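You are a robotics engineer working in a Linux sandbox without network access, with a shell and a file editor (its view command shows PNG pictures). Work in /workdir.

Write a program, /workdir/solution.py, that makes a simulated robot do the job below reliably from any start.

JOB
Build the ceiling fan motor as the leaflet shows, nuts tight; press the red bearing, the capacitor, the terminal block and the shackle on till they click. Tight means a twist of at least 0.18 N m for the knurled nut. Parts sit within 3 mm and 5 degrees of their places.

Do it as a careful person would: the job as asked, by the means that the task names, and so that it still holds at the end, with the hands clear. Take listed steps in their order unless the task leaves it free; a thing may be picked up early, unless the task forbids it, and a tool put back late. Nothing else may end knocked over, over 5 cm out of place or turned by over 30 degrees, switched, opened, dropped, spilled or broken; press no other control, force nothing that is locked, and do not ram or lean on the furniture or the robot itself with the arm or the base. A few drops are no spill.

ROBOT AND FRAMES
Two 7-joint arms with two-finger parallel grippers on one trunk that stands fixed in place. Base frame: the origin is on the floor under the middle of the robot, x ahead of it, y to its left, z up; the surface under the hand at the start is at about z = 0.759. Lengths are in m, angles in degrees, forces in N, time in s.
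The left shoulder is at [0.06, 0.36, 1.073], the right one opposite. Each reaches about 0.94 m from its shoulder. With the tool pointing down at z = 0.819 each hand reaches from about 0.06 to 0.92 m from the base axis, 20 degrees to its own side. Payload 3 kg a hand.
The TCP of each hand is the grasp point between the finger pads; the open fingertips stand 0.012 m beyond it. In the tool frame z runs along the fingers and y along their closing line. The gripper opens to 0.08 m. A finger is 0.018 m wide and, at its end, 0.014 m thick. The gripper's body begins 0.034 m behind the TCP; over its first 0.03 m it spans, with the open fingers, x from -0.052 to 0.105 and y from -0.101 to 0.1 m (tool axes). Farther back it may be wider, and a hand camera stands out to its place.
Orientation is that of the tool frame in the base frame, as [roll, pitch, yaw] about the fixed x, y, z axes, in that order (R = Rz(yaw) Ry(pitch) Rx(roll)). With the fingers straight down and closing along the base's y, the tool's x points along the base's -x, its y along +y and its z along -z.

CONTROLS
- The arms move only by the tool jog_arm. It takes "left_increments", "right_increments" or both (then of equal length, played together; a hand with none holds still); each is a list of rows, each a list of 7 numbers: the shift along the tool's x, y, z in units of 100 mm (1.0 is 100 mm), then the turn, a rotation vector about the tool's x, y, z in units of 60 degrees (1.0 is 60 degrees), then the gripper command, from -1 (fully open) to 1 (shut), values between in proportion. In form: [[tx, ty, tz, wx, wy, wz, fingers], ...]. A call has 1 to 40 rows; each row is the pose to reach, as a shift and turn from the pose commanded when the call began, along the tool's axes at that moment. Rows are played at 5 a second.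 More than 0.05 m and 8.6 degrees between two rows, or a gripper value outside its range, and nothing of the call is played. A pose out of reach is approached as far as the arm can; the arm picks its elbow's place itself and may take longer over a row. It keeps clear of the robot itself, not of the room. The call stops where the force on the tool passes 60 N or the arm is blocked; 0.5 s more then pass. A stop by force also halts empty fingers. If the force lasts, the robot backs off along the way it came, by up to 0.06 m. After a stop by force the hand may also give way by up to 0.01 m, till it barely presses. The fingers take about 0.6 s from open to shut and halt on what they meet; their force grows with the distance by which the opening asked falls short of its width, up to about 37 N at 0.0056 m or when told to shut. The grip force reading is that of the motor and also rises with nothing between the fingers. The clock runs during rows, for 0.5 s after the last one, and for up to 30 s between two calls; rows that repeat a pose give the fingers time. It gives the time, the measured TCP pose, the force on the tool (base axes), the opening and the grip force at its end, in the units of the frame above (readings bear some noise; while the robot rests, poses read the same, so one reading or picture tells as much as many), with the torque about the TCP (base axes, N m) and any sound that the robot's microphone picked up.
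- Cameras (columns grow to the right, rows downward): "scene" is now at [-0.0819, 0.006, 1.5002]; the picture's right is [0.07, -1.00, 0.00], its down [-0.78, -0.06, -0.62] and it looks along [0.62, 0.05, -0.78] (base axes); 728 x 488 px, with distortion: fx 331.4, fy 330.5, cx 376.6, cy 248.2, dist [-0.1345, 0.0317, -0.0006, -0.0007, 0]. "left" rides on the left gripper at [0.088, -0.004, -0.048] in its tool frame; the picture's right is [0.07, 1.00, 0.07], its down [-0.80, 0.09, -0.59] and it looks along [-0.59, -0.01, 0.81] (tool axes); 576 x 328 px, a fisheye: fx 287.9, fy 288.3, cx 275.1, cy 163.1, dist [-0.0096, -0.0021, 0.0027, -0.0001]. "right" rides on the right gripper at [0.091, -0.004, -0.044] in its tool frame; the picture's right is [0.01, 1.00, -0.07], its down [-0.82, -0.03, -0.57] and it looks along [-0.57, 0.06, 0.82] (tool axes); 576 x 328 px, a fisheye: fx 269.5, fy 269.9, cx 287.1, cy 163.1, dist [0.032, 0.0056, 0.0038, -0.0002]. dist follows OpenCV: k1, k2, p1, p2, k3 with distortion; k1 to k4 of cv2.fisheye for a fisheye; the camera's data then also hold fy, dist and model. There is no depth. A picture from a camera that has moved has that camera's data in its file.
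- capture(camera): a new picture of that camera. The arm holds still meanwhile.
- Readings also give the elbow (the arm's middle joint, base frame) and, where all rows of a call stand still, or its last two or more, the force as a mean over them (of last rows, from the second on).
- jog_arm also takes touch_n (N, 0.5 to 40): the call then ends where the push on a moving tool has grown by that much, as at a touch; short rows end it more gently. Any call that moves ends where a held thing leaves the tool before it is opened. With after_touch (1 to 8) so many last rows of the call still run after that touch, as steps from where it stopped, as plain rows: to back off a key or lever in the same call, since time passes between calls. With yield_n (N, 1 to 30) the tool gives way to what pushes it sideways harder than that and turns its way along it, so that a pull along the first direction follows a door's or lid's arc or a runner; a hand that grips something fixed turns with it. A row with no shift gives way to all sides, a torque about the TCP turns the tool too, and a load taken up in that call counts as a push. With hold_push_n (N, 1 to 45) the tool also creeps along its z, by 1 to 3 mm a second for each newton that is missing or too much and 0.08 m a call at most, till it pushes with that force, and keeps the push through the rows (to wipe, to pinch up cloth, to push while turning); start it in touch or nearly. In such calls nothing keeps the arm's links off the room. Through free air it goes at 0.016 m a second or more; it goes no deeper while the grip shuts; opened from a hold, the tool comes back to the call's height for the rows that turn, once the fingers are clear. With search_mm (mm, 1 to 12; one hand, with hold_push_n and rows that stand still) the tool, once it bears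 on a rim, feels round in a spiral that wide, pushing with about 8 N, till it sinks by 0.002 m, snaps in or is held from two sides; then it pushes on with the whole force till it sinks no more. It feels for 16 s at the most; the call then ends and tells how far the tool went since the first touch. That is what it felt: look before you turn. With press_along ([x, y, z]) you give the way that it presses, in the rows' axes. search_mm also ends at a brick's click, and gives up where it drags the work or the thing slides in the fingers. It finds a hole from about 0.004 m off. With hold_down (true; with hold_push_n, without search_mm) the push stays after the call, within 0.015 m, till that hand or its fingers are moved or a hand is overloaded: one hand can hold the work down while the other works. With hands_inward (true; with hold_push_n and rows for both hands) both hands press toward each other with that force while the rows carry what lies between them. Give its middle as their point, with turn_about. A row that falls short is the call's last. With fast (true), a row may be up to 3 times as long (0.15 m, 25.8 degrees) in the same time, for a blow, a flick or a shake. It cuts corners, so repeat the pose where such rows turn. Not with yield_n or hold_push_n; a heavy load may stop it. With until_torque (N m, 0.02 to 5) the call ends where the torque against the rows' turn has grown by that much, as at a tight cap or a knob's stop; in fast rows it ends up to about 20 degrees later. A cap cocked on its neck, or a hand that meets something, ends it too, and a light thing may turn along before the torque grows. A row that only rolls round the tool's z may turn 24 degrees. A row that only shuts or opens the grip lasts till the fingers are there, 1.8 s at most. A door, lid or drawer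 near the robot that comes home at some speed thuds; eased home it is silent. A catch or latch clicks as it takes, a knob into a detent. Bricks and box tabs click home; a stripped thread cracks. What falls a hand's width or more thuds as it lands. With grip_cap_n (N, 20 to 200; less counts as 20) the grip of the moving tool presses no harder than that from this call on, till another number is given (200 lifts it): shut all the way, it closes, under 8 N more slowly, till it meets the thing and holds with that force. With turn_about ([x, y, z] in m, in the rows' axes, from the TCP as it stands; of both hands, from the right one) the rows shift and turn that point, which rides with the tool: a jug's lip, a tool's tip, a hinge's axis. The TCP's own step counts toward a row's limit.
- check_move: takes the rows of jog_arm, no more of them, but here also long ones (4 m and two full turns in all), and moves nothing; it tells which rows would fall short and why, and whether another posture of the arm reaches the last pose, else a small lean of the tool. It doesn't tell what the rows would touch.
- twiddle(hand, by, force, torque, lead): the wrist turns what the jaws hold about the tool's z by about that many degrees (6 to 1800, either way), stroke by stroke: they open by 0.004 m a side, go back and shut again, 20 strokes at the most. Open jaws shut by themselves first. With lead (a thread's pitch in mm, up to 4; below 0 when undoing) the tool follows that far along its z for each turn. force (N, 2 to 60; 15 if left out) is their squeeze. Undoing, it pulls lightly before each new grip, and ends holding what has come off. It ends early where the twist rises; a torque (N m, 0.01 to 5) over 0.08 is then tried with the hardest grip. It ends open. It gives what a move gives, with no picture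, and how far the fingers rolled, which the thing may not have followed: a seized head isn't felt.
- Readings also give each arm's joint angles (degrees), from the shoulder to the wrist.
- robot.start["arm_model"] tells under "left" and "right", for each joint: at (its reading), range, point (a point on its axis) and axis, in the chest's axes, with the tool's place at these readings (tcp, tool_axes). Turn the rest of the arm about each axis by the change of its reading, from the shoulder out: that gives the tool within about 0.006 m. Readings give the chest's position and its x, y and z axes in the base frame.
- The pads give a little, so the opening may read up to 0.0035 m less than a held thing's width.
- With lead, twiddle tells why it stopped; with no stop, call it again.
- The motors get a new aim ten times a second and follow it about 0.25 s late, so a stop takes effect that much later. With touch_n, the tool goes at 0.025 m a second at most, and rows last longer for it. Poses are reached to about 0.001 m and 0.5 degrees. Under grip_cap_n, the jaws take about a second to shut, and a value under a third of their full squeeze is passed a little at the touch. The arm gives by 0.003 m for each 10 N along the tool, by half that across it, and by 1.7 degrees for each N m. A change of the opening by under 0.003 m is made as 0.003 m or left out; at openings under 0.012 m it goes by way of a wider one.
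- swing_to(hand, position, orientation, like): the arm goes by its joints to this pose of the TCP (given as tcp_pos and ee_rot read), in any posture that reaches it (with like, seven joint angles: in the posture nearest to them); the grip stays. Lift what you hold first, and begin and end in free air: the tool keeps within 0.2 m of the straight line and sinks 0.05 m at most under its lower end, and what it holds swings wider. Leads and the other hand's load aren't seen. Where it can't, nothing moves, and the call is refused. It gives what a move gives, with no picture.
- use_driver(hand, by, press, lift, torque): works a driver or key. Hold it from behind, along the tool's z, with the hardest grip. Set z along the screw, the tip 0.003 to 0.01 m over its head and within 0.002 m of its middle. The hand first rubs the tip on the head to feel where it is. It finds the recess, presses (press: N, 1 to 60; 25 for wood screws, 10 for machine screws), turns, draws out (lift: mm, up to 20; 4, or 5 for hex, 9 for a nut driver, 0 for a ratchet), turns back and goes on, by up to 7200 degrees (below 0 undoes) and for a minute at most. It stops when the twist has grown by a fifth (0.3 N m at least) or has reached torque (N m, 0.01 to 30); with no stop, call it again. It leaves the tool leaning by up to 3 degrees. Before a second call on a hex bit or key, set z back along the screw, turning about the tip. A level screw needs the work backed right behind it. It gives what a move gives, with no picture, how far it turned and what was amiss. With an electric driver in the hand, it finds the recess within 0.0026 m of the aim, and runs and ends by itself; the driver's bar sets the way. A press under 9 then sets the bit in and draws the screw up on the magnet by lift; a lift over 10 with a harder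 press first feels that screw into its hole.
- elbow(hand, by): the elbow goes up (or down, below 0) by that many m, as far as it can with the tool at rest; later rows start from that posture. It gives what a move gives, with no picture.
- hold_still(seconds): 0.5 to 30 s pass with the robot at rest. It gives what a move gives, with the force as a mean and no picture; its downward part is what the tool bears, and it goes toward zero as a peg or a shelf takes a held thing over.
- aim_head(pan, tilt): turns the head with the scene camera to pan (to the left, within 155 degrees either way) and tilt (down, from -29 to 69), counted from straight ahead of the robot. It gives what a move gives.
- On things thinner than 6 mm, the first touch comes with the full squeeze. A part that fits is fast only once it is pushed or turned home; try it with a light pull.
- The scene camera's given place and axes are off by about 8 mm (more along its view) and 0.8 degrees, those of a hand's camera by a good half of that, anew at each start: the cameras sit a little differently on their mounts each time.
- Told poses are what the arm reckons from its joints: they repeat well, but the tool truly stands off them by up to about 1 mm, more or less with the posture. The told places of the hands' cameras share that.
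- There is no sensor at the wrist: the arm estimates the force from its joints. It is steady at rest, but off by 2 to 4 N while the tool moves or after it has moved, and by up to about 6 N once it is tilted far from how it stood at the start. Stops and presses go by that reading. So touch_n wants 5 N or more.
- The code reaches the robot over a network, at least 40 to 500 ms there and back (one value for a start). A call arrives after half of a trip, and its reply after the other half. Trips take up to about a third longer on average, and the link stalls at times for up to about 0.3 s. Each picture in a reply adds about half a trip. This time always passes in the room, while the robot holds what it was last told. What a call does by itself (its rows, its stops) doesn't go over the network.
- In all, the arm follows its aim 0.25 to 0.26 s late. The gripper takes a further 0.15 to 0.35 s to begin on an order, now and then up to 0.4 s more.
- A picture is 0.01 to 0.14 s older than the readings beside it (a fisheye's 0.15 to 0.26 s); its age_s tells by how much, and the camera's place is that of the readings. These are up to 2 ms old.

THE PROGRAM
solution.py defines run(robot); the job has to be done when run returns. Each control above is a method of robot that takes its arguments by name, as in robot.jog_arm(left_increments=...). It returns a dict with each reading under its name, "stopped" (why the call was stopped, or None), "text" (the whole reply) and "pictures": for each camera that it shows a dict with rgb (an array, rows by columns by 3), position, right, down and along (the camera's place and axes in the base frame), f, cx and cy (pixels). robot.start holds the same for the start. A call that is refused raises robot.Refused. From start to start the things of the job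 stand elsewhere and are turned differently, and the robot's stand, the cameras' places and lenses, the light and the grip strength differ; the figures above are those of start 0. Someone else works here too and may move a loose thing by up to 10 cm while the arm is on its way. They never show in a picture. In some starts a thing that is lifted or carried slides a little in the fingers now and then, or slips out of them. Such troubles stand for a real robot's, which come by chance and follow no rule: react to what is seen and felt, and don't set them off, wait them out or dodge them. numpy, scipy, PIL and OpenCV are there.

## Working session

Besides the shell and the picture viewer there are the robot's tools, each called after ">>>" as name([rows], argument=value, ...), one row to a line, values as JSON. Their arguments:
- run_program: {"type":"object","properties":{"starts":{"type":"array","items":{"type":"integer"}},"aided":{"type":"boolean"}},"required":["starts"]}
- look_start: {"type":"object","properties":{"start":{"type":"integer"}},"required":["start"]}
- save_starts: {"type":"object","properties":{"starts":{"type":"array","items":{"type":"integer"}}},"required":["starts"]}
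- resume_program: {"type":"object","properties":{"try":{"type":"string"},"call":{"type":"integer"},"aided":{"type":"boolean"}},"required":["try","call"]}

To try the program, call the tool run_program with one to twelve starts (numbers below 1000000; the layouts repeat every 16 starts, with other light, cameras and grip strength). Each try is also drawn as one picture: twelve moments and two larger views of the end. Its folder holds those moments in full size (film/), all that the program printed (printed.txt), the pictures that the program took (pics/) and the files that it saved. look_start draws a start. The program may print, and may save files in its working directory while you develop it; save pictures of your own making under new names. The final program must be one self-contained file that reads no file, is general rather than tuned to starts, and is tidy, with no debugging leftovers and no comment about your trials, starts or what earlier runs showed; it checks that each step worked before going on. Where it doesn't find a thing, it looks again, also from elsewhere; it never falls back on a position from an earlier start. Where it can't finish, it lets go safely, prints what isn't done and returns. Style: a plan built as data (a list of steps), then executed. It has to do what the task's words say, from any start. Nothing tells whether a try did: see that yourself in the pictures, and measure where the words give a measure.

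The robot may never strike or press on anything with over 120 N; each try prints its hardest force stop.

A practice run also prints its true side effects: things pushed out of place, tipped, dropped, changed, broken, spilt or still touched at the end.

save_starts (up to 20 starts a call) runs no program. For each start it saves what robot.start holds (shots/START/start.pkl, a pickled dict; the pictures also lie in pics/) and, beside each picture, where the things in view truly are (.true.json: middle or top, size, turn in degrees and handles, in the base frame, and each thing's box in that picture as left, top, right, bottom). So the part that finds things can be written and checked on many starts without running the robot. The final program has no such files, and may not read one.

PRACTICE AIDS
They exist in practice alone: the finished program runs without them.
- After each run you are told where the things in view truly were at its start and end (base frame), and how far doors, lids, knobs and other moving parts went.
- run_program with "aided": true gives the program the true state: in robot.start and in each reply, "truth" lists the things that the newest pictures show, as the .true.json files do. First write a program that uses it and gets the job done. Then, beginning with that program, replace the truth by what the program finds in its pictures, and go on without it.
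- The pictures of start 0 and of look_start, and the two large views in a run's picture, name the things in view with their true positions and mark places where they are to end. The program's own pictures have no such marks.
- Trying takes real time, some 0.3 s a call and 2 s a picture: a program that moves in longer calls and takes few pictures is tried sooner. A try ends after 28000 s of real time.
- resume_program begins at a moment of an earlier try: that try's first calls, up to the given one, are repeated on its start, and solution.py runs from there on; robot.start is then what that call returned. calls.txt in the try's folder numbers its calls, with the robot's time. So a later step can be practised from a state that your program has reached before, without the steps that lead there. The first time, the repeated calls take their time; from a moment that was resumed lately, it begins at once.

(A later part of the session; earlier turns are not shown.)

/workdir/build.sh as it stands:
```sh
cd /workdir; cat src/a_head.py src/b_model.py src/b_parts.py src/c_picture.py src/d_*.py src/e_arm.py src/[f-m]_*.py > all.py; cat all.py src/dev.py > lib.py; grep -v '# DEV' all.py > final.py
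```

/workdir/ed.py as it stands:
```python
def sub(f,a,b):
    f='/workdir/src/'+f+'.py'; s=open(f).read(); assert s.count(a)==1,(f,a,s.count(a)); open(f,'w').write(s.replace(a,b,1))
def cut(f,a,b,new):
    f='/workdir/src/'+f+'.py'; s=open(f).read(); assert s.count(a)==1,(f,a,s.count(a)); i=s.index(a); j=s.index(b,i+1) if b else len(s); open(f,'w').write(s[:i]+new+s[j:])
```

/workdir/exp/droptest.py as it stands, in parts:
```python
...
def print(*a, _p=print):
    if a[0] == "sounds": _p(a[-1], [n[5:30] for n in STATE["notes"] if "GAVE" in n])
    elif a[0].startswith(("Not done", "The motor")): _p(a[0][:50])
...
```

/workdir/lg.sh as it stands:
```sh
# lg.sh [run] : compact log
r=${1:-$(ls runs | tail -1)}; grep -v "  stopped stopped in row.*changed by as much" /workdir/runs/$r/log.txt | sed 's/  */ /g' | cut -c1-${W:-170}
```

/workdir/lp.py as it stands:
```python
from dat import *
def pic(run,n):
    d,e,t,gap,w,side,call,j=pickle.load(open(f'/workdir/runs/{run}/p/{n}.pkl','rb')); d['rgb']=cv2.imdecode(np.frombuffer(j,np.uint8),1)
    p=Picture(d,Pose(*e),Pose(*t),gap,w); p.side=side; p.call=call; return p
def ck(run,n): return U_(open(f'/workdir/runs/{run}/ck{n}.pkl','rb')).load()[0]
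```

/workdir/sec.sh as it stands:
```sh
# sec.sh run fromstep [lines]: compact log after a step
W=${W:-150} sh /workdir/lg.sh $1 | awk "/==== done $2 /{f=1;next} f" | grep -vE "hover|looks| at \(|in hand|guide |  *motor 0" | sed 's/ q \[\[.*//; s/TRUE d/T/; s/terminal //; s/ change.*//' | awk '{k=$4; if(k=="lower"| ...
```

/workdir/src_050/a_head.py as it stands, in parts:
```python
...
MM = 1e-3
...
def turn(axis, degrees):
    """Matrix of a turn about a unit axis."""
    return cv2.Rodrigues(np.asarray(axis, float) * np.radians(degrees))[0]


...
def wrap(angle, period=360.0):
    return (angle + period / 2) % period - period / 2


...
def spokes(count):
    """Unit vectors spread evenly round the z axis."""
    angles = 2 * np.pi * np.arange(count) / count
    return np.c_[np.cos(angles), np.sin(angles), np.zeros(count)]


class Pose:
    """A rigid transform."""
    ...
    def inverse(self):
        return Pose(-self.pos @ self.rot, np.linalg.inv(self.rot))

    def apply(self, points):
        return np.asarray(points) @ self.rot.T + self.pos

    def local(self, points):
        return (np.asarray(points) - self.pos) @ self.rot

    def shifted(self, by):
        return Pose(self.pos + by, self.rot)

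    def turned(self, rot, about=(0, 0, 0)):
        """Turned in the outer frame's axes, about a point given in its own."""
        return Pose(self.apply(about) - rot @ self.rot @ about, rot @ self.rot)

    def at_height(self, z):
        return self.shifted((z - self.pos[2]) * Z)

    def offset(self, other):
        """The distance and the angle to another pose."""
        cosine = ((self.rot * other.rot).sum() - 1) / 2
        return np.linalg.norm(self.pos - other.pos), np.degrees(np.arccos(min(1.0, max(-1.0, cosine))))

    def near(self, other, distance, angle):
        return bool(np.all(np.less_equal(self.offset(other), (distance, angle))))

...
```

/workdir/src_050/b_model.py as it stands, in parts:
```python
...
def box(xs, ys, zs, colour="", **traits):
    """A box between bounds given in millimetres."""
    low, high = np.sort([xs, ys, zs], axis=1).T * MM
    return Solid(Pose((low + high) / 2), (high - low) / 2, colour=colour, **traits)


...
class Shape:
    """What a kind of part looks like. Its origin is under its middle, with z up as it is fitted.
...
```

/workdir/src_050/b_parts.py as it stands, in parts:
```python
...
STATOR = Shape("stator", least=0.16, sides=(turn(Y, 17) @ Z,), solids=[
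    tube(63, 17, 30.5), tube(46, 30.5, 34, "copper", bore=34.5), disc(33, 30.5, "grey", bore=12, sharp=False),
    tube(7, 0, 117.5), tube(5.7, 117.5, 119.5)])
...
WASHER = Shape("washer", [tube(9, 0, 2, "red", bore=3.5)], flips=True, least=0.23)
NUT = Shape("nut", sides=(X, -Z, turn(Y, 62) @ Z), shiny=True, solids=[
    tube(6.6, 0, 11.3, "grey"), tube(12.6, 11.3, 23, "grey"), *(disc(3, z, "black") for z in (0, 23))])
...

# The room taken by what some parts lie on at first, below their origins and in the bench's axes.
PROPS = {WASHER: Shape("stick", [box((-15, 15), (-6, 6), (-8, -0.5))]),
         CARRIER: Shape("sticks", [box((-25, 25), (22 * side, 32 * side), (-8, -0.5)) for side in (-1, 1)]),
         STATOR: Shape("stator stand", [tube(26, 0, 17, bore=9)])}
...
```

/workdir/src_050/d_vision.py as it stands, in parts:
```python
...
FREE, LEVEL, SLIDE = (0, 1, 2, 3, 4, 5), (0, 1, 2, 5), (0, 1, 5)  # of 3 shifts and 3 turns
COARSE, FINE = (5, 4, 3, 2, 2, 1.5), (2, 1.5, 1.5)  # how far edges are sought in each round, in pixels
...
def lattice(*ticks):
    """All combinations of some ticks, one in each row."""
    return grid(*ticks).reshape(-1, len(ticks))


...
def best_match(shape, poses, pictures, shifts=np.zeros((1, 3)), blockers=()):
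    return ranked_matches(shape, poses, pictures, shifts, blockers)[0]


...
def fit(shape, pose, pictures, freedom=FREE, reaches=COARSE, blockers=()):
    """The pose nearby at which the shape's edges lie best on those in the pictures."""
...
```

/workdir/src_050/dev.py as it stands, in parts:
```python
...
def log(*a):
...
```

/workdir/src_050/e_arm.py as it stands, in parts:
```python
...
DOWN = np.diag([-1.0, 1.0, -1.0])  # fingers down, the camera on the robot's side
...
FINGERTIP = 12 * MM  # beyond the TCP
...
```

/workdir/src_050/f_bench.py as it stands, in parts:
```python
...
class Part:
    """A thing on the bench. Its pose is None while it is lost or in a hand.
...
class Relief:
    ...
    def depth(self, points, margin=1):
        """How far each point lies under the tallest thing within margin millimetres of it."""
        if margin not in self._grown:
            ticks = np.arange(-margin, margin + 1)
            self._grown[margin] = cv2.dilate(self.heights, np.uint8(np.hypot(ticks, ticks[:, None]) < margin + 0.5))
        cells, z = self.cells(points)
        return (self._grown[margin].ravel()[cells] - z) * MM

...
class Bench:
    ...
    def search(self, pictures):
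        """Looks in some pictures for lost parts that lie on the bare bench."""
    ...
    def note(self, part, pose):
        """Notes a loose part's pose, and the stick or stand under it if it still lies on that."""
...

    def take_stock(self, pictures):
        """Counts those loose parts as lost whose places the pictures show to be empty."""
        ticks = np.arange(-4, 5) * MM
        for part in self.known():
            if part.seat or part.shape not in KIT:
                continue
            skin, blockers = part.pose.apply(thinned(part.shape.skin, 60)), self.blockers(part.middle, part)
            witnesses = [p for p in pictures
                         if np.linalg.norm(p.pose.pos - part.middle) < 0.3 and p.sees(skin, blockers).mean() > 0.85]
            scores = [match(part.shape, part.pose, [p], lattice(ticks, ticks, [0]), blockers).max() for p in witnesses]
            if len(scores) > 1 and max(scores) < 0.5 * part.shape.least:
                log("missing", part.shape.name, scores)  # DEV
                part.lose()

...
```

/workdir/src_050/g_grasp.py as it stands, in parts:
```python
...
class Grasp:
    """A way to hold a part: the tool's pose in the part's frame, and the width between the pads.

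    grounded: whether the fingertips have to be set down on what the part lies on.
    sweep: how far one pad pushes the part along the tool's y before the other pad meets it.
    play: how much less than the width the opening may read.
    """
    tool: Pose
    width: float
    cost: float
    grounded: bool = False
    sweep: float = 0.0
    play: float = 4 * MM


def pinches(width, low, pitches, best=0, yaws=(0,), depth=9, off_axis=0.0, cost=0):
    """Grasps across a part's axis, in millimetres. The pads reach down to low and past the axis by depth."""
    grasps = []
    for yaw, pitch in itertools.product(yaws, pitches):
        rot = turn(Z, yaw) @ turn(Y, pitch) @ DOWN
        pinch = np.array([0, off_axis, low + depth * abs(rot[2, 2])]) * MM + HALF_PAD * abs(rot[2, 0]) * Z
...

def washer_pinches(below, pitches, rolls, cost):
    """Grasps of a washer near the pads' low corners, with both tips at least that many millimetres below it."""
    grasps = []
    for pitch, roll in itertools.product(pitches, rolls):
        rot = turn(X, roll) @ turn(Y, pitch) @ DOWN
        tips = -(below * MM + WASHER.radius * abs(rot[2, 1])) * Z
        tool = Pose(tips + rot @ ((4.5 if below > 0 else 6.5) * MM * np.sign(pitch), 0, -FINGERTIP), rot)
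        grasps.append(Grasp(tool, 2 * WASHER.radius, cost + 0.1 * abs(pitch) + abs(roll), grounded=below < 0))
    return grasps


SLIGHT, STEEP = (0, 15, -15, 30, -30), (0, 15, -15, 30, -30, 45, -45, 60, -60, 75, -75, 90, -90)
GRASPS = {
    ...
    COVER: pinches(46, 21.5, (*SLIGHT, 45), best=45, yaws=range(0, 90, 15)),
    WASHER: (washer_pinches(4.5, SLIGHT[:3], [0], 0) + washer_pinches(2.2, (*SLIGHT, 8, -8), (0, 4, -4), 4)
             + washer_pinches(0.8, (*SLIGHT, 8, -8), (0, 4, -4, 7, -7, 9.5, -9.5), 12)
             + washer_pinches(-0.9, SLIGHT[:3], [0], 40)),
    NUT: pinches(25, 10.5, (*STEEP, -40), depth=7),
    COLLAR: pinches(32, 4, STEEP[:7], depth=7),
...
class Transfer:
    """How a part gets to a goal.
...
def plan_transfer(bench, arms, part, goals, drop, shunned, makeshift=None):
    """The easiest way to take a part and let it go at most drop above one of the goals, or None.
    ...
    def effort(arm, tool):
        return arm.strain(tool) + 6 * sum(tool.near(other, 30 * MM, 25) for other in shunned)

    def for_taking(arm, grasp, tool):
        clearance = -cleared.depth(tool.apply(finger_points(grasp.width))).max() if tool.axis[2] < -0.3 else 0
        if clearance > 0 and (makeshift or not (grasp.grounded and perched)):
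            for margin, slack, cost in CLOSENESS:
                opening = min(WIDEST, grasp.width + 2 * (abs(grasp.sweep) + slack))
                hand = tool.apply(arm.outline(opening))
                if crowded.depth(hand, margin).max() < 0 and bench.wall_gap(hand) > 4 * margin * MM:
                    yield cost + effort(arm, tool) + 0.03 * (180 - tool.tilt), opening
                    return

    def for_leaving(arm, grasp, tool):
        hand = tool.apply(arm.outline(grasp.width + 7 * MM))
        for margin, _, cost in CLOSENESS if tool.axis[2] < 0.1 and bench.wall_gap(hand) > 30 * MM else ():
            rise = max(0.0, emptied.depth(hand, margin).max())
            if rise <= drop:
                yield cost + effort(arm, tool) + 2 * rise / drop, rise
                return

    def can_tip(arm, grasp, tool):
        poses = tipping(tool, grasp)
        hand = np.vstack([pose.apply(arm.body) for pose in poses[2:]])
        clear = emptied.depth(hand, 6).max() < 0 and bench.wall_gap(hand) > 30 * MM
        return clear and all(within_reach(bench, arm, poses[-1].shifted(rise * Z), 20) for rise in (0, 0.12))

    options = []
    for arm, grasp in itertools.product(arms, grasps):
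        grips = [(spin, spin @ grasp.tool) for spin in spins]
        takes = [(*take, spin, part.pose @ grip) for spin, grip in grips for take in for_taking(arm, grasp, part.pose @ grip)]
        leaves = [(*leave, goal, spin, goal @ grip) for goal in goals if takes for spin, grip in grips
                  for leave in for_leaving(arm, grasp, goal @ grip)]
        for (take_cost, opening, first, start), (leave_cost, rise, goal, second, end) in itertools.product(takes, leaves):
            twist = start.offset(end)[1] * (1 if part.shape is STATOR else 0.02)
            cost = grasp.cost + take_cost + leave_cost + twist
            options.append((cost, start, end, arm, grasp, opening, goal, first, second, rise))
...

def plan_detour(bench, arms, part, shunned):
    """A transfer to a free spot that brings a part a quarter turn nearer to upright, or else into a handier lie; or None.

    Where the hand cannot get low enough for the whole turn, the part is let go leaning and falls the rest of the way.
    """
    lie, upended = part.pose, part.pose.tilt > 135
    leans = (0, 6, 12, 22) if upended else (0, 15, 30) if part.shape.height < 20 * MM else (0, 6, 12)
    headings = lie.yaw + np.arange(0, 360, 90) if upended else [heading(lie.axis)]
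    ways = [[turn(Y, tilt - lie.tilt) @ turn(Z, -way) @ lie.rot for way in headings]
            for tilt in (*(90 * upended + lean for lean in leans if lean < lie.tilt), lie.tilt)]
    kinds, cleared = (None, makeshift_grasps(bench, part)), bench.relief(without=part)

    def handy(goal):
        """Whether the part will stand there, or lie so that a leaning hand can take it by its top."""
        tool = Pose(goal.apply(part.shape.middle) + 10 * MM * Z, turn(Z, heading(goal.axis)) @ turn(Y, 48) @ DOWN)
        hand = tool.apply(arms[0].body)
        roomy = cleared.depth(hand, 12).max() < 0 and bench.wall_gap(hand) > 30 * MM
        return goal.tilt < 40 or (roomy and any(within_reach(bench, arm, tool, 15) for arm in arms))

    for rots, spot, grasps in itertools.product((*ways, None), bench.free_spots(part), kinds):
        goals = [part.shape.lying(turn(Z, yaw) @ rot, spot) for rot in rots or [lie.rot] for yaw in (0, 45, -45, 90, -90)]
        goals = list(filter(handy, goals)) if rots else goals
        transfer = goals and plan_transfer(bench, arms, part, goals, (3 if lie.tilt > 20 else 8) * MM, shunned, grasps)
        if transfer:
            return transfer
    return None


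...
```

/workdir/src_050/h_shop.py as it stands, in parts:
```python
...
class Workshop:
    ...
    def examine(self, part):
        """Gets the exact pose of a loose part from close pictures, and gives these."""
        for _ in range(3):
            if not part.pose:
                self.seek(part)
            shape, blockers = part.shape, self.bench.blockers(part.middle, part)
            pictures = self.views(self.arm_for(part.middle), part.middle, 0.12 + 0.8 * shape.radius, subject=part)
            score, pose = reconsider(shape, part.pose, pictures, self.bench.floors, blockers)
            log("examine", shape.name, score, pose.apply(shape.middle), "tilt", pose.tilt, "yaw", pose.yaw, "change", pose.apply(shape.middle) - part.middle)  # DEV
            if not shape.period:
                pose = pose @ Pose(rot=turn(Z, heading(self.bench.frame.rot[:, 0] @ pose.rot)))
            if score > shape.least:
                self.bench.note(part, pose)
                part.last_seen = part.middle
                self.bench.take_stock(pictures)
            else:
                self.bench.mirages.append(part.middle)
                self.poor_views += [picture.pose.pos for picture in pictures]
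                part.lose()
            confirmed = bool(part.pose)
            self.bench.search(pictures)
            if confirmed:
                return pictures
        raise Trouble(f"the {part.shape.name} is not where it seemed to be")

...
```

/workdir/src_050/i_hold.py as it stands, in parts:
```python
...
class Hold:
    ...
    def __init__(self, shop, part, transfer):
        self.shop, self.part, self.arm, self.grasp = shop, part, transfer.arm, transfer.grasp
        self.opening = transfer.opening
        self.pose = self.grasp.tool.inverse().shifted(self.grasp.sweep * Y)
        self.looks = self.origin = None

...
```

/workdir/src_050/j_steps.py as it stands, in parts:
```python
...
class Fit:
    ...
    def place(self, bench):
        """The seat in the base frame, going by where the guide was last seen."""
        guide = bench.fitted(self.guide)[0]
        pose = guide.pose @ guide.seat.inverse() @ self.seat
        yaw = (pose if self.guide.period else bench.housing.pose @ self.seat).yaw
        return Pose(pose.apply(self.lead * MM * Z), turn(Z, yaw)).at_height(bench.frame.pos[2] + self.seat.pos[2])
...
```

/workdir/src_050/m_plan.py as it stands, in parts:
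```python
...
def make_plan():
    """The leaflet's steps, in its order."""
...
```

```bash
cd /workdir; cat ed.py; cat > e.py <<'E'
from ed import *
sub('b_parts','''# The room taken by what some parts lie on at first, below their origins and in the bench's axes.
PROPS = {WASHER: Shape("stick", [box((-15, 15), (-6, 6), (-8, -0.5))]),
''','''STICK = Shape("stick", [box((-15, 15), (-3.4, 3.4), (-8, -0.2))], period=180, least=0.09)

# What some parts lie on at first, below their origins and in the bench's axes.
PROPS = {WASHER: STICK,
''')
sub('f_bench','''    def take_stock(self, pictures):''','''    def find_stick(self, washer, pictures):
        """Notes anew the stick under or beside a washer, which seldom lies on its middle; its board may have moved, too."""
        perched = washer.pose.tilt < 10 and abs(washer.pose.pos[2] - self.floors[2]) < 4 * MM
        along, across = (7, 3) if perched else (32, 28)
        shifts = lattice(range(-along, along + 1), range(-across, across + 1), (-1, 0, 1)) * MM @ self.frame.rot.T
        middle = Pose(washer.middle, self.frame.rot).at_height(washer.pose.pos[2] if perched else self.floors[2])
        self.parts = [p for p in self.parts if p.shape is not STICK or not p.pose.near(middle, (along + 10) * MM, 180)]
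        guesses, blockers = [middle.turned(turn(Z, yaw)) for yaw in (-3, 0, 3)], self.blockers(washer.middle)
        score, pose = best_match(STICK, guesses, pictures, shifts, blockers)
        log("stick", score, middle.local(fit(STICK, pose, pictures, SLIDE, FINE, blockers).pos))  # DEV
        if perched or score > STICK.least:
            self.parts.append(Part(STICK, fit(STICK, pose, pictures, SLIDE, FINE, blockers).at_height(middle.pos[2])))

    def take_stock(self, pictures):''')
sub('h_shop','''                part.last_seen = part.middle
                self.bench.take_stock(pictures)
''','''                part.last_seen = part.middle
                self.bench.take_stock(pictures)
                if shape is WASHER:
                    self.bench.find_stick(part, pictures)
''')
cut('g_grasp','def washer_pinches','SLIGHT, STEEP','''def washer_pinches(below, pitches, rolls, sweeps, cost):
    """Grasps of a washer near the pads' low corners, with both tips at least that many millimetres below it.

    Rolling the hand, or turning it askew over the middle of the washer's stick, keeps its body off the motor.
    """
    grasps = []
    for pitch, roll, sweep in itertools.product(pitches, rolls, sweeps):
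        rot = turn(X, roll) @ turn(Y, pitch) @ DOWN
        tips = sweep * MM * Y - (below * MM + WASHER.radius * abs(rot[2, 1])) * Z
        tool = Pose(tips + rot @ ((4.5 if below > 0 else 6.5) * MM * np.sign(pitch), 0, -FINGERTIP), rot)
        price = cost + 0.1 * abs(pitch) + roll ** 2 / 4 + abs(sweep) / 2
        grasps.append(Grasp(tool, 2 * WASHER.radius, price, grounded=below < 0, sweep=sweep * MM))
    return grasps


''')
cut('g_grasp','    WASHER: (washer_pinches','    NUT: pinches','''    WASHER: (washer_pinches(4.5, SLIGHT, [0], (0, 2.4, -2.4), 0)
             + washer_pinches(3, (*SLIGHT, 8, -8), (0, 4, -4), (0, 2.4, -2.4), 4)
             + washer_pinches(1.7, (*SLIGHT, 8, -8), (0, 4, -4), (0, 2.4, -2.4), 12)
             + washer_pinches(0.8, (*SLIGHT, 8, -8), (0, 4, -4, 7, -7, 9.5, -9.5), [0], 25)
             + washer_pinches(-0.9, SLIGHT[:3], [0], [0], 40)),
''')
E
PYTHONPATH=. python e.py; ./build.sh; grep -n "SLIGHT, STEEP" -B3 -A3 src/g_grasp.py | head -20
cat > t91.py <<'E'
# replay the first examine of each washer step and plan
from lp import *
import re,glob,time,sys,lib
plan=make_plan()
for r in sorted(glob.glob('runs/'+sys.argv[1])):
    r=r[5:]; step=0; seen=set()
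    for l in open(f'runs/{r}/log.txt'):
        m=re.search(r'==== done (\d+)',l)
        if m: step=int(m[1])
        m=re.search(r' p(\d+) examine washer (\S+) \((\S+) (\S+) (\S+)\) tilt 0.00',l)
        if not m or float(m[2])<0.3 or step in seen or not 7<=step<=10: continue
        seen.add(step); shop=ck(r,step); b=shop.bench; fr=b.frame
        cur=np.array([float(x) for x in m.groups()[2:]])*MM
        w=min([p for p in b.parts if p.shape is WASHER and not p.seat],key=lambda p:np.linalg.norm(p.middle-cur) if p.pose else 0.03)
        P=[pic(r,int(m[1])-k) for k in(1,0)]
        b.note(w,Pose(cur-1*MM*Z,fr.rot)); b.find_stick(w,P); st=b.parts[-1]
        f=plan[step]; t0=time.time(); tr=plan_transfer(b,shop.arms,w,[f.place(b)],f.drop*MM,[])
        s='NONE'
        if tr:
            g=tr.grasp; R=g.tool.rot
            s='%s cost %.0f below %.1f roll %.0f pitch %.0f yaw %.0f sweep %.1f slack %.1f rise %.1f'%(tr.arm.side[0],g.cost,-max(g.tool.apply([-4.5*MM*np.sign(-R[2,0])*0+g.tool.local(np.zeros(3))[0],s*9*MM,FINGERTIP])[2] for s in(-1,1))/MM,np.degrees(np.arcsin(R[2,1])),np.degrees(np.arcsin(R[2,0])),wrap(g.tool.yaw-180),g.sweep/MM,((tr.opening-g.width)/2-abs(g.sweep))/MM,tr.rise/MM)
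        print(r[-2:],step,(fr.local(cur)/MM).round()[:2].astype(int),(w.pose.local(st.pose.pos)/MM).round(1)[:2],s,'%.0fs'%(time.time()-t0),flush=True)
E
export OMP_NUM_THREADS=1; python t91.py '050_*' > o1.txt & python t91.py '048_*' > o2.txt; wait; cat o1.txt
```

```text
def sub(f,a,b):
    f='/workdir/src/'+f+'.py'; s=open(f).read(); assert s.count(a)==1,(f,a,s.count(a)); open(f,'w').write(s.replace(a,b,1))
def cut(f,a,b,new):
    f='/workdir/src/'+f+'.py'; s=open(f).read(); assert s.count(a)==1,(f,a,s.count(a)); i=s.index(a); j=s.index(b,i+1) if b else len(s); open(f,'w').write(s[:i]+new+s[j:])
42-    return grasps
43-
44-
45:SLIGHT, STEEP = (0, 15, -15, 30, -30), (0, 15, -15, 30, -30, 45, -45, 60, -60, 75, -75, 90, -90)
46-GRASPS = {
47-    RED_BEARING: pinches(35, 4.5, STEEP[:7], depth=4),
48-    ROTOR: pinches(11.5, 1.5, SLIGHT[:3], yaws=(0, 180), off_axis=70.25),
70 7 [ 80 153] [ 0.3 -2.9] l cost 17 below 1.7 roll -4 pitch 8 yaw 9 sweep 0.0 slack 5.5 rise 11.5 3s
70 8 [ 79 204] [ 3.  -2.7] l cost 0 below 4.5 roll 0 pitch 0 yaw 0 sweep 0.0 slack 8.5 rise 7.1 9s
70 9 [ 61 281] [ 17.5 -77.1] l cost 40 below -0.9 roll 0 pitch 0 yaw -10 sweep 0.0 slack 8.5 rise 10.7 2s
70 10 [ 38 201] [-0.3 -0.4] l cost 0 below 4.5 roll 0 pitch 0 yaw 20 sweep 0.0 slack 8.5 rise 10.1 11s
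73 7 [102 192] [-1.6  2.3] l cost 5 below 2.9 roll 0 pitch -8 yaw 10 sweep 0.0 slack 8.5 rise 9.7 8s
73 8 [ 51 193] [3.1 2.1] l cost 1 below 4.5 roll 0 pitch 0 yaw 10 sweep 2.4 slack 5.5 rise 7.1 10s
73 9 [ 94 146] [5.9 0.6] l cost 9 below 2.9 roll -4 pitch -8 yaw 11 sweep 0.0 slack 5.5 rise 11.0 5s
73 10 [ 52 148] [ 1.4 -1.1] l cost 10 below 2.8 roll -4 pitch 15 yaw 19 sweep 0.0 slack 3.5 rise 9.2 4s
89 7 [102 192] [-1.8  2.2] l cost 6 below 2.8 roll 0 pitch -15 yaw 10 sweep 0.0 slack 8.5 rise 10.1 8s
89 8 [ 52 193] [2.8 1.9] l cost 2 below 4.2 roll 0 pitch 15 yaw 0 sweep 0.0 slack 5.5 rise 4.9 9s
89 9 [ 94 145] [5.7 1. ] l cost 9 below 2.9 roll -4 pitch -8 yaw 11 sweep 0.0 slack 5.5 rise 8.6 5s
89 10 [ 52 148] [ 1.6 -1.1] l cost 6 below 2.8 roll 0 pitch -15 yaw -160 sweep 0.0 slack 3.5 rise 7.0 4s
90 7 [ 90 200] [-4.1 -2.5] l cost 0 below 4.5 roll 0 pitch 0 yaw 0 sweep 0.0 slack 5.5 rise 7.4 8s
90 8 [ 44 197] [-4.7  0.1] l cost 6 below 2.8 roll 0 pitch 15 yaw 0 sweep 0.0 slack 8.5 rise 3.8 10s
90 9 [ 84 153] [ 1.8 -3. ] l cost 9 below 3.0 roll -4 pitch 0 yaw 10 sweep -2.4 slack 5.5 rise 11.2 3s
90 10 [ 40 148] [-0.5  2.8] l cost 12 below 2.1 roll -4 pitch 30 yaw 28 sweep 2.4 slack 5.5 rise 11.9 3s
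91 7 [ 77 161] [-1.   2.6] l cost 14 below 1.7 roll 0 pitch -8 yaw -160 sweep -2.4 slack 8.5 rise 9.0 4s
91 8 [ 71 212] [ 1.2 -2.6] l cost 0 below 4.5 roll 0 pitch 0 yaw 0 sweep 0.0 slack 8.5 rise 7.7 10s
91 9 [ 28 211] [-2.3 -0.7] l cost 0 below 4.5 roll 0 pitch 0 yaw -10 sweep 0.0 slack 5.5 rise 10.7 11s
91 10 [ 30 168] [-4.8 -3.1] l cost 12 below 2.1 roll -4 pitch 30 yaw 18 sweep -2.4 slack 8.5 rise 9.2 4s
92 7 [ 96 221] [-0.8 -1.2] l cost 0 below 4.5 roll 0 pitch 0 yaw 0 sweep 0.0 slack 8.5 rise 8.3 10s
92 8 [ 95 173] [-4.1 -1.7] l cost 3 below 4.2 roll 0 pitch 15 yaw -160 sweep 2.4 slack 8.5 rise 6.2 7s
92 9 [ 44 218] [-0.7  0.4] l cost 2 below 4.2 roll 0 pitch 15 yaw 0 sweep 0.0 slack 8.5 rise 6.2 10s
92 10 [ 46 172] [-1.9 -1. ] l cost 8 below 3.0 roll -4 pitch 0 yaw 10 sweep 0.0 slack 8.5 rise 9.2 7s
93 7 [ 61 280] [  56.7 -664. ] l cost 40 below -0.9 roll 0 pitch 0 yaw -20 sweep 0.0 slack 8.5 rise 10.7 1s
93 8 [ 96 145] [  7.4 -12.1] NONE 1s
94 7 [102 149] [ 0.  -0.2] l cost 11 below 2.7 roll -4 pitch -15 yaw 11 sweep -2.4 slack 5.5 rise 11.0 5s
94 8 [ 99 196] [0.8 1. ] l cost 0 below 4.5 roll 0 pitch 0 yaw 0 sweep 0.0 slack 5.5 rise 11.7 11s
94 9 [ 48 145] [6.3 2.7] l cost 26 below 0.7 roll 0 pitch 15 yaw 30 sweep 0.0 slack 5.5 rise 10.5 3s
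94 10 [ 56 199] [-1.1 -3. ] l cost 2 below 4.2 roll 0 pitch 15 yaw 10 sweep 0.0 slack 8.5 rise 9.9 8s
95 7 [ 74 218] [0.9 1. ] l cost 2 below 4.2 roll 0 pitch 15 yaw 0 sweep 0.0 slack 5.5 rise 11.8 11s
95 8 [ 34 220] [-1.2 -0.3] l cost 0 below 4.5 roll 0 pitch 0 yaw -20 sweep 0.0 slack 5.5 rise 7.2 12s
95 9 [ 72 174] [ 1.8 -0.2] l cost 6 below 2.9 roll 0 pitch -8 yaw 20 sweep -2.4 slack 8.5 rise 6.4 7s
95 10 [ 34 175] [1.1 0.1] l cost 9 below 2.9 roll -4 pitch 8 yaw -1 sweep 0.0 slack 8.5 rise 8.8 7s
96 7 [ 26 208] [-0.5 -0.1] l cost 3 below 3.4 roll 0 pitch 30 yaw 0 sweep 0.0 slack 8.5 rise 8.0 10s
96 8 [ 21 159] [2.5 2.4] r cost 16 below 1.3 roll 0 pitch 30 yaw 30 sweep 2.4 slack 8.5 rise 10.8 3s
97 7 [ 91 177] [-3.7 -1.5] l cost 3 below 4.2 roll 0 pitch -15 yaw 20 sweep -2.4 slack 5.5 rise 7.8 8s
97 8 [ 84 220] [ 1.3 -1.2] l cost 0 below 4.5 roll 0 pitch 0 yaw -10 sweep 0.0 slack 8.5 rise 9.7 10s
97 9 [ 39 174] [ 3.3 -2. ] l cost 6 below 2.8 roll 0 pitch 15 yaw 20 sweep 0.0 slack 5.5 rise 10.7 7s
97 10 [ 39 216] [-0.2 -0.3] l cost 0 below 4.5 roll 0 pitch 0 yaw 0 sweep 0.0 slack 8.5 rise 6.7 11s
98 7 [ 87 180] [-2.1  3.1] l cost 5 below 2.9 roll 0 pitch -8 yaw 10 sweep 0.0 slack 8.5 rise 11.9 6s
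98 8 [ 78 229] [ 2.8 -1. ] l cost 0 below 4.5 roll 0 pitch 0 yaw -10 sweep 0.0 slack 8.5 rise 6.8 10s
98 9 [ 33 227] [-0.1 -0.6] l cost 0 below 4.5 roll 0 pitch 0 yaw -20 sweep 0.0 slack 5.5 rise 9.8 11s
98 10 [ 35 182] [-0.  -0.1] l cost 4 below 3.0 roll 0 pitch 0 yaw 20 sweep 0.0 slack 8.5 rise 8.3 9s
```

```bash
cd /workdir; grep -E "cost (1[3-9]|[2-9][0-9])|NONE" o2.txt; cat > e.py <<'E'
from ed import *
sub('g_grasp','''def washer_pinches(below, pitches, rolls, sweeps, cost):''','''def washer_pinches(below, cost, pitches, rolls=(0,), sweeps=(0,), yaws=(0,)):''')
sub('g_grasp','''    for pitch, roll, sweep in itertools.product(pitches, rolls, sweeps):
''','''    for pitch, roll, sweep, yaw in itertools.product(pitches, rolls, sweeps, yaws):
''')
sub('g_grasp','''grasps.append(Grasp(tool, 2 * WASHER.radius, price, grounded=below < 0, sweep=sweep * MM))''','''grasps.append(Grasp(Pose(rot=turn(Z, yaw)) @ tool, 2 * WASHER.radius, price, below < 0, sweep * MM))''')
cut('g_grasp','    WASHER: (washer_pinches','    NUT: pinches','''    WASHER: (washer_pinches(4.5, 0, SLIGHT, sweeps=(0, 2.4, -2.4))
             + washer_pinches(3, 4, (*SLIGHT, 8, -8), (0, 4, -4), (0, 2.4, -2.4))
             + washer_pinches(1.8, 12, (*SLIGHT, 8, -8), (0, 4, -4), (0, 2.4, -2.4), yaws=(0, 5))
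             + washer_pinches(0.8, 30, (*SLIGHT, 8, -8), (0, 4, -4, 7, -7, 9.5, -9.5))
             + washer_pinches(-0.9, 40, SLIGHT[:3])),
''')
sub('g_grasp','''    def for_taking(arm, grasp, tool):
''','''    def toppling(grasp, tool):
        """A cost for pinching a perched washer where it would hardly stay on its stick."""
        footing = part.pose.pos + grasp.sweep * tool.rot[:, 1] + 2 * MM * spokes(8)
        return (3 + 20 * abs(grasp.sweep) / MM) * (cleared.depth(footing).min() < -4 * MM)

    def for_taking(arm, grasp, tool):
''')
sub('g_grasp','''                    yield cost + effort(arm, tool) + 0.03 * (180 - tool.tilt), opening
''','''                    risk = toppling(grasp, tool) if perched and part.shape is WASHER else 0
                    yield cost + risk + effort(arm, tool) + 0.03 * (180 - tool.tilt), opening
''')
E
PYTHONPATH=. python e.py; ./build.sh; export OMP_NUM_THREADS=1; python t91.py '050_*' > o1.txt & python t91.py '048_*' > o2.txt; wait; cat o1.txt o2.txt | grep -E "cost (1[0-9]|[2-9][0-9])|NONE"; cat o1.txt o2.txt | awk '{print $NF}' | sort -n | tail -2
```

```text
68 10 [ 42 145] [-2.5  2.8] l cost 20 below 1.2 roll -4 pitch 30 yaw 28 sweep 2.4 slack 3.5 rise 11.9 3s
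70 8 [ 40 150] [-1.7 -0.1] l cost 14 below 1.6 roll 0 pitch -15 yaw -150 sweep 0.0 slack 5.5 rise 9.0 4s
71 8 [ 20 170] [0. 0.] l cost 18 below 1.5 roll -4 pitch 15 yaw 19 sweep 0.0 slack 8.5 rise 6.1 6s
72 8 [ 79 150] [-0.9  1.6] l cost 18 below 1.7 roll -4 pitch 8 yaw 9 sweep 2.4 slack 5.5 rise 10.3 3s
72 9 [ 37 159] [ 0.6 -2. ] l cost 16 below 1.3 roll 0 pitch 30 yaw 30 sweep -2.4 slack 5.5 rise 8.0 4s
74 10 [ 40 148] [-0.8  2.9] l cost 20 below 1.2 roll -4 pitch 30 yaw 28 sweep 2.4 slack 5.5 rise 10.6 3s
75 9 [ 30 167] [-5.5 -3.3] l cost 20 below 1.1 roll -4 pitch 30 yaw 18 sweep -2.4 slack 5.5 rise 7.7 3s
77 10 [ 60 281] [ -38.4 -113.1] l cost 40 below -0.9 roll 0 pitch 0 yaw -20 sweep 0.0 slack 8.5 rise 10.2 1s
78 9 [ 48 146] [5.4 2.8] l cost 48 below 0.8 roll -10 pitch 8 yaw -11 sweep 0.0 slack 5.5 rise 10.7 2s
70 7 [ 80 153] [ 0.3 -2.9] l cost 13 below 1.8 roll 0 pitch 0 yaw 15 sweep -2.4 slack 5.5 rise 10.4 4s
70 9 [ 61 281] [ 17.5 -77.1] l cost 40 below -0.9 roll 0 pitch 0 yaw -10 sweep 0.0 slack 8.5 rise 10.7 2s
73 10 [ 52 148] [ 1.4 -1.1] l cost 10 below 2.8 roll -4 pitch 15 yaw 19 sweep 0.0 slack 3.5 rise 9.2 4s
89 10 [ 52 148] [ 1.6 -1.1] l cost 15 below 1.7 roll 0 pitch -15 yaw -155 sweep 2.4 slack 8.5 rise 8.4 5s
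90 9 [ 84 153] [ 1.8 -3. ] l cost 13 below 1.8 roll 0 pitch 0 yaw 15 sweep -2.4 slack 8.5 rise 10.7 4s
90 10 [ 40 148] [-0.5  2.8] l cost 12 below 2.1 roll -4 pitch 30 yaw 28 sweep 2.4 slack 5.5 rise 11.9 3s
91 7 [ 77 161] [-1.   2.6] l cost 13 below 1.8 roll 0 pitch 0 yaw 15 sweep 2.4 slack 5.5 rise 11.0 5s
91 10 [ 30 168] [-4.8 -3.1] l cost 12 below 2.1 roll -4 pitch 30 yaw 18 sweep -2.4 slack 8.5 rise 9.2 5s
93 7 [ 61 280] [  56.7 -664. ] l cost 40 below -0.9 roll 0 pitch 0 yaw -20 sweep 0.0 slack 8.5 rise 10.7 2s
93 8 [ 96 145] [  7.4 -12.1] NONE 1s
94 7 [102 149] [ 0.  -0.2] l cost 11 below 2.7 roll -4 pitch -15 yaw 11 sweep -2.4 slack 5.5 rise 11.0 6s
94 9 [ 48 145] [6.3 2.7] l cost 15 below 1.7 roll 0 pitch 15 yaw 35 sweep 2.4 slack 3.5 rise 11.6 4s
96 8 [ 21 159] [2.5 2.4] r cost 16 below 1.4 roll 0 pitch 30 yaw 30 sweep 2.4 slack 8.5 rise 10.9 4s
68 9 [ 86 147] [-0.1  0.6] l cost 12 below 1.8 roll 0 pitch 0 yaw 15 sweep 0.0 slack 8.5 rise 11.1 5s
68 10 [ 42 145] [-2.5  2.8] l cost 16 below 1.4 roll 0 pitch 30 yaw 35 sweep 2.4 slack 3.5 rise 4.4 4s
70 8 [ 40 150] [-1.7 -0.1] l cost 14 below 1.7 roll 0 pitch -15 yaw -150 sweep 0.0 slack 5.5 rise 9.1 5s
71 7 [ 60 165] [3.9 3.4] l cost 15 below 1.7 roll 0 pitch -15 yaw -165 sweep -2.4 slack 5.5 rise 9.5 3s
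71 8 [ 20 170] [0. 0.] l cost 14 below 1.7 roll 0 pitch 15 yaw 25 sweep 0.0 slack 5.5 rise 3.3 8s
72 8 [ 79 150] [-0.9  1.6] l cost 18 below 1.8 roll -4 pitch 8 yaw 9 sweep 2.4 slack 5.5 rise 10.4 5s
72 9 [ 37 159] [ 0.6 -2. ] l cost 16 below 1.4 roll 0 pitch 30 yaw 30 sweep -2.4 slack 5.5 rise 8.1 5s
73 10 [ 52 148] [ 1.9 -0.8] l cost 10 below 2.8 roll -4 pitch 15 yaw 19 sweep 0.0 slack 3.5 rise 8.9 5s
74 10 [ 40 148] [-0.8  2.9] l cost 20 below 1.2 roll -4 pitch 30 yaw 33 sweep 2.4 slack 8.5 rise 10.8 4s
75 9 [ 30 167] [-5.5 -3.3] l cost 20 below 1.2 roll -4 pitch 30 yaw 18 sweep -2.4 slack 5.5 rise 7.8 4s
76 9 [ 45 173] [-1.9 -1.1] l cost 14 below 1.7 roll 0 pitch 15 yaw 25 sweep 0.0 slack 8.5 rise 11.5 9s
77 10 [ 60 281] [ -38.4 -113.1] l cost 40 below -0.9 roll 0 pitch 0 yaw -20 sweep 0.0 slack 8.5 rise 10.2 2s
78 7 [102 149] [ 0.6 -0. ] l cost 11 below 2.7 roll -4 pitch -15 yaw 11 sweep -2.4 slack 5.5 rise 11.8 6s
78 9 [ 48 146] [5.4 2.8] l cost 53 below 0.8 roll -10 pitch 8 yaw -11 sweep 0.0 slack 5.5 rise 10.7 3s
15s
15s
```

```bash
cd /workdir; cat > e.py <<'E'
from ed import *
cut('g_grasp','''    options = []
    for arm, grasp in itertools.product(arms, grasps):''','def plan_detour','''    def options(arm, grasp):
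        grips = [(spin, spin @ grasp.tool) for spin in spins]
        takes = [(*take, spin, part.pose @ grip) for spin, grip in grips for take in for_taking(arm, grasp, part.pose @ grip)]
        leaves = [(*leave, goal, spin, goal @ spin @ grasp.shut) for goal in goals if takes for spin in spins
                  for leave in for_leaving(arm, grasp, goal @ spin @ grasp.shut)]
        for (take_cost, opening, first, start), (leave_cost, rise, goal, second, end) in itertools.product(takes, leaves):
            twist = start.offset(end)[1] * (1 if part.shape is STATOR else 0.02)
            transfer = Transfer(arm, replace(grasp, tool=first @ grasp.tool), opening, goal, second @ first.inverse(), rise)
            yield grasp.cost + take_cost + leave_cost + twist, transfer, start, end

    def workable(arm, grasp, start, end):
        if part.heavy and not (can_tip(arm, grasp, start) and can_tip(arm, grasp, end)):
            return False
        return (reaches(bench, arm, start, 2 if part.shape is WASHER else 10)
                and reaches(bench, arm, end) and reaches(bench, arm, end.shifted(0.1 * Z)))

    reaches, least, best = lru_cache(maxsize=None)(within_reach), np.inf, None
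    for grasp, arm in itertools.product(sorted(grasps, key=lambda grasp: grasp.cost), arms):
        if grasp.cost >= least:
            break
        for cost, transfer, start, end in sorted(options(arm, grasp), key=lambda option: option[0]):
            if cost < least and workable(arm, grasp, start, end):
                least, best = cost, transfer
                note = ("plan", part.shape.name, arm.side, "cost", cost, "pitch", 180 - grasp.tool.tilt, "open", transfer.opening / MM, "yaws", start.yaw - 180, end.yaw - 180, "tilts", 180 - start.tilt, 180 - end.tilt, "rise", transfer.rise / MM, "base", float(grasp.cost), "sweep", grasp.sweep / MM)  # DEV
    if best: log(*note)  # DEV
    return best


''')
sub('g_grasp','''    play: float = 4 * MM

''','''    play: float = 4 * MM

    @property
    def shut(self):
        """The tool's pose in the part's frame once both pads are on it."""
        return self.tool @ Pose(-self.sweep * Y)

''')
sub('i_hold','self.pose = self.grasp.tool.inverse().shifted(self.grasp.sweep * Y)','self.pose = self.grasp.shut.inverse()')
cut('g_grasp','    WASHER: (washer_pinches','    NUT: pinches','''    WASHER: (washer_pinches(4.5, 0, SLIGHT, [0], SWEEPS) + washer_pinches(3, 4, FINELY, (0, 4, -4), SWEEPS)
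             + washer_pinches(1.8, 12, FINELY, (0, 4, -4), SWEEPS, yaws=(0, 5))
             + washer_pinches(0.8, 30, FINELY, (0, 4, -4, 7, -7, 9.5, -9.5), SWEEPS) + washer_pinches(-0.9, 40, SLIGHT[:3])),
''')
sub('g_grasp','''GRASPS = {''','''FINELY, SWEEPS = (*SLIGHT, 8, -8, 22, -22), (0, 2.4, -2.4)
GRASPS = {''')
E
PYTHONPATH=. python e.py; ./build.sh; export OMP_NUM_THREADS=1; python t91.py '050_*' > o1.txt & python t91.py '048_*' > o2.txt; wait; cat o1.txt o2.txt | grep -E "cost (1[5-9]|[2-9][0-9])|NONE"; cat o1.txt o2.txt | awk '{print $NF}' | sort -n | tr '\n' ' '
```

```text
70 9 [ 61 281] [ 17.5 -77.1] l cost 40 below -0.9 roll 0 pitch 0 yaw -10 sweep 0.0 slack 8.5 rise 10.7 2s
73 10 [ 52 148] [ 1.4 -1.1] r cost 19 below 1.4 roll -4 pitch 22 yaw 23 sweep -2.4 slack 5.5 rise 8.2 6s
89 10 [ 52 148] [ 1.6 -1.1] l cost 15 below 1.7 roll 0 pitch -15 yaw -155 sweep 2.4 slack 8.5 rise 8.4 5s
93 7 [ 61 280] [  56.7 -664. ] l cost 40 below -0.9 roll 0 pitch 0 yaw -20 sweep 0.0 slack 8.5 rise 10.7 2s
93 8 [ 96 145] [  7.4 -12.1] NONE 3s
94 9 [ 48 145] [6.3 2.7] l cost 15 below 1.7 roll 0 pitch 15 yaw 35 sweep 2.4 slack 3.5 rise 11.6 6s
96 8 [ 21 159] [2.5 2.4] r cost 16 below 1.4 roll 0 pitch 30 yaw 30 sweep 2.4 slack 8.5 rise 5.3 4s
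68 10 [ 42 145] [-2.5  2.8] l cost 15 below 1.5 roll 0 pitch 22 yaw 30 sweep 2.4 slack 8.5 rise 10.4 4s
71 7 [ 60 165] [3.9 3.4] l cost 17 below 1.8 roll -4 pitch 0 yaw -15 sweep 2.4 slack 5.5 rise 10.7 4s
72 8 [ 79 150] [-0.9  1.6] l cost 18 below 1.8 roll -4 pitch 8 yaw 9 sweep 2.4 slack 5.5 rise 4.8 4s
72 9 [ 37 159] [ 0.6 -2. ] l cost 15 below 1.5 roll 0 pitch 22 yaw 30 sweep -2.4 slack 5.5 rise 8.5 4s
73 10 [ 52 148] [ 1.9 -0.8] r cost 19 below 1.4 roll -4 pitch 22 yaw 23 sweep -2.4 slack 5.5 rise 8.3 6s
74 10 [ 40 148] [-0.8  2.9] l cost 15 below 1.5 roll 0 pitch 22 yaw 35 sweep 2.4 slack 8.5 rise 9.5 4s
77 10 [ 60 281] [ -38.4 -113.1] l cost 40 below -0.9 roll 0 pitch 0 yaw -20 sweep 0.0 slack 8.5 rise 10.2 2s
78 9 [ 48 146] [5.4 2.8] l cost 54 below 0.8 roll -10 pitch 0 yaw -10 sweep 2.4 slack 8.5 rise 11.5 6s
0s 0s 1s 1s 1s 1s 1s 2s 2s 2s 2s 2s 2s 2s 2s 2s 2s 2s 2s 2s 2s 2s 2s 3s 3s 3s 3s 3s 3s 3s 3s 3s 3s 3s 4s 4s 4s 4s 4s 4s 4s 4s 4s 4s 4s 4s 4s 4s 4s 4s 4s 4s 4s 4s 5s 5s 5s 5s 5s 5s 5s 5s 5s 5s 5s 5s 6s 6s 6s 6s 6s 6s 6s 6s 6s 6s 6s 6s 6s 7s 7s 8s 8s 8s 9s 9s 9s 10s 11s 11s 11s 16s 
```

```bash
cd /workdir; for r in runs/04[5-9]_* runs/05*; do m=$(grep gripped $r/log.txt | head -1 | awk '{print $NF}'); grep " shut " $r/log.txt | awk -v m=$m -v r=${r#runs/} '{print r, m, $(NF-1), $NF}'; done | tr '\n' ';'; echo; sh sec.sh 048_start77 7 40 | cut -c1-120
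```

```text
048_start69 45.90 15.50 41.50;048_start69 45.90 17.20 16.50;048_start69 45.90 15.80 15.20;048_start69 45.90 17.20 17.10;048_start77 42.30 15.60 37.90;048_start77 42.30 16.90 20.30;050_start70 32.70 15.40 30.10;050_start70 32.70 16.90 18.70;050_start70 32.70 16.00 30.30;050_start93 32.70 16.80 17.90;
 526 874 p98 examine washer 0.69 (510.5 188.9 779.8) tilt 0.00 yaw -2.26
 526 874 p98 plan washer left cost 18.30 pitch 0.00 open 35.00 yaws -57.11 -67.22 tilts 0.00 0.00 rise 11.92
 532 884 p99 down (-0.3 -0.1 -0.5) (-0.1 0.3 0.6) None
 533 886 p99 gripped True 29.80 18.00 (-0.3 -0.0 -0.4) 42.30
 535 888 p99 TROUBLE put on washer 1 the fingers missed the washer ['attempt', 'do', 'fetch', 'move', 'take']
 544 902 p101 examine washer 0.67 (512.8 190.5 779.5) tilt 0.00 yaw -0.22
 544 902 p101 plan washer left cost 20.60 pitch 0.00 open 35.00 yaws -317.11 -27.22 tilts 0.00 0.00 rise 8.92
 550 913 p102 down (-0.2 -0.5 -0.0) (-2.0 -0.1 -0.5) None
 551 915 p102 gripped True 15.60 18.00 (-0.0 -0.3 0.9) 42.00
 559 926 p104 lower 7 (0.1 -0.3 10.1) F (0.6 0.1 0.2) 
 561 930 p104 lower 7 (-0.3 0.1 10.2) F (1.2 -0.2 1.3) 
 563 933 p104 lower 7 (0.5 -0.1 10.3) F (0.2 -0.2 -0.4) 
  ...21  602 1001 p104 lower 7 (-0.6 0.2 1.9) F (-1.8 1.2 4.7) 
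 603 1003 p104 unload (1.1 0.4 2.2) (511.7 190.7 779.4)
 605 1006 p104 TROUBLE put on washer 1 the washer did not go in ['attempt', 'do', 'fetch', 'move', 'insert']
 613 1020 p106 examine washer 0.69 (507.2 186.4 779.1) tilt 0.00 yaw -1.17
 613 1020 p106 plan washer left cost 21.57 pitch 0.00 open 35.00 yaws -147.11 -97.22 tilts 0.00 0.00 rise 11.92
 627 1043 p109 down (-0.0 -0.0 0.1) (-1.5 -0.6 -0.1) None
 628 1044 p109 gripped True 16.00 18.00 (0.1 -0.1 0.5) 42.60
 636 1056 p111 lower 7 (0.3 -0.1 -0.3) F (-0.9 -0.2 -0.8) 
 637 1057 p111 unload (-0.9 -0.3 -0.8) (507.0 -42.7 832.9)
 646 1069 p113 inspect 0.54 0.54 (-0.2 -0.2 -0.4) tilt 4.04 yaw -0.29 
 646 1069 p113 ==== done 8 put on washer 1
 653 1080 p115 examine washer 0.71 (501.8 231.1 780.1) tilt 0.00 yaw -5.15
 653 1080 p115 plan washer left cost 2.34 pitch 0.00 open 35.00 yaws -357.11 -37.65 tilts 0.00 0.00 rise 6.62
 659 1093 p116 down (0.1 0.4 0.0) (0.5 -0.1 -0.3) None
 660 1094 p116 gripped True 16.50 18.00 (0.1 0.4 0.1) 42.00
 669 1106 p118 lower 7 (0.4 -0.3 12.9) F (-0.2 -0.2 0.4) 
 671 1109 p118 lower 7 (-0.3 0.1 12.7) F (-1.0 0.7 0.5) 
 673 1114 p118 lower 7 (-0.3 -0.1 -0.4) F (-0.7 0.8 -0.9) 
 674 1115 p118 unload (-0.7 0.7 -0.9) (370.6 81.8 827.6)
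 683 1126 p120 inspect 0.61 0.62 (-0.6 -1.3 -0.3) tilt 5.54 yaw -1.03 
 683 1126 p120 ==== done 9 put on washer 2
 690 1136 p122 examine washer 0.70 (451.5 184.7 779.8) tilt 0.00 yaw -2.29
 690 1136 p122 missing nut [np.float64(0.06085463045746057), np.float64(0.06643649259850286)]
 690 1136 p122 found nut (382.6 218.6 783.8) tilt 0.00 [0.46, 0.41, 0.0, 0.0, 0.25, 0.17]
 690 1136 p122 plan washer left cost 14.84 pitch 0.00 open 35.00 yaws -67.11 -67.32 tilts 0.00 0.00 rise 11.92
 697 1151 p123 down (0.1 -0.1 0.4) (-1.6 1.4 2.2) None
 698 1152 p123 gripped True 16.10 18.00 (-0.3 -0.5 0.5) 41.80
 712 1170 p125 lower 7 (0.7 -0.6 6.5) F (-0.2 0.4 -0.8) 
```

```bash
cd /workdir; diff -rq src src_050; sed -n 14,50p src/i_hold.py
```

```text
Files src/b_parts.py and src_050/b_parts.py differ
Files src/f_bench.py and src_050/f_bench.py differ
Files src/g_grasp.py and src_050/g_grasp.py differ
Files src/h_shop.py and src_050/h_shop.py differ
Files src/i_hold.py and src_050/i_hold.py differ
        self.looks = self.origin = None

    def take(self, pictures):
        """Goes over the part, makes sure that it is still there, and grips it."""
        shop, arm, part, grasp = self.shop, self.arm, self.part, self.grasp
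        tool = part.pose @ grasp.tool
        above = (shop.bench.relief().depth(tool.apply(finger_points(0)), 6).max() + 8 * MM) * Z
        shop.travel(arm, tool.shifted(above), self.opening)
        picture, blockers = arm.look(), shop.bench.blockers(part.middle, part)
        own = [p for p in (*pictures, picture) if np.array_equal(p.focal, picture.focal)]
        pose = fit(part.shape, part.pose, own, SLIDE, COARSE[2:], blockers)
        score = match(part.shape, fit(part.shape, pose, [picture], SLIDE, FINE, blockers), [picture], blockers=blockers)[0]
        log("hover", score, pose.pos - part.pose.pos, pose.yaw - part.pose.yaw, fit(part.shape, pose, [picture], SLIDE, FINE, blockers).pos - pose.pos)  # DEV
        if score > 0.4 * part.shape.least:
            part.pose, tool = pose, pose @ grasp.tool
        elif np.linalg.norm(part.middle - part.missed_at) > 3 * MM:
            part.missed_at = part.middle
            raise Trouble(f"the {part.shape.name} seems to have moved")
        arm.settle(tool.shifted(above), within=0.7 * MM)
        arm.move(tool.shifted(-3 * MM * Z * grasp.grounded), (1 if grasp.grounded else 3) * MM, touch_n=LIGHT_TOUCH)
        arrived = arm.pose.near(tool, 2.5 * MM, 2) or not arm.stopped
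        log("  down", arm.pose.pos - tool.pos, arm.force * MM, arm.stopped and "touch")  # DEV
        if arrived and grasp.grounded:
            openings = list(np.arange(grasp.width - 2 * MM, self.opening, 3.5 * MM)[::-1]) + [grasp.width - 2 * MM] * 3
            arm.follow([arm.pose.shifted(0.2 * MM * Z)] * len(openings), openings)
            log("  shut", arm.pose.pos - tool.pos, arm.force * MM, arm.gap / MM, arm.squeeze)  # DEV
        if arrived and not (grasp.grounded and part.shape is WASHER):  # a hard grip would ride up over its thin edge
            arm.grip(0)
        log("gripped", arrived, arm.gap / MM, grasp.width / MM, arm.pose.pos - tool.pos, arm.squeeze)  # DEV
        if not (arrived and self.firm):
            arm.grip(self.opening)
            arm.move(tool.shifted(above), 10 * MM)
            raise Trouble(f"the fingers missed the {part.shape.name}")
        self.pose = self.pose.shifted(arm.pose.local(tool.pos) * (1, 0, 1))
        self.origin, self.looks = part.pose, arm.look().in_frame(arm.pose)
        part.lose()
```

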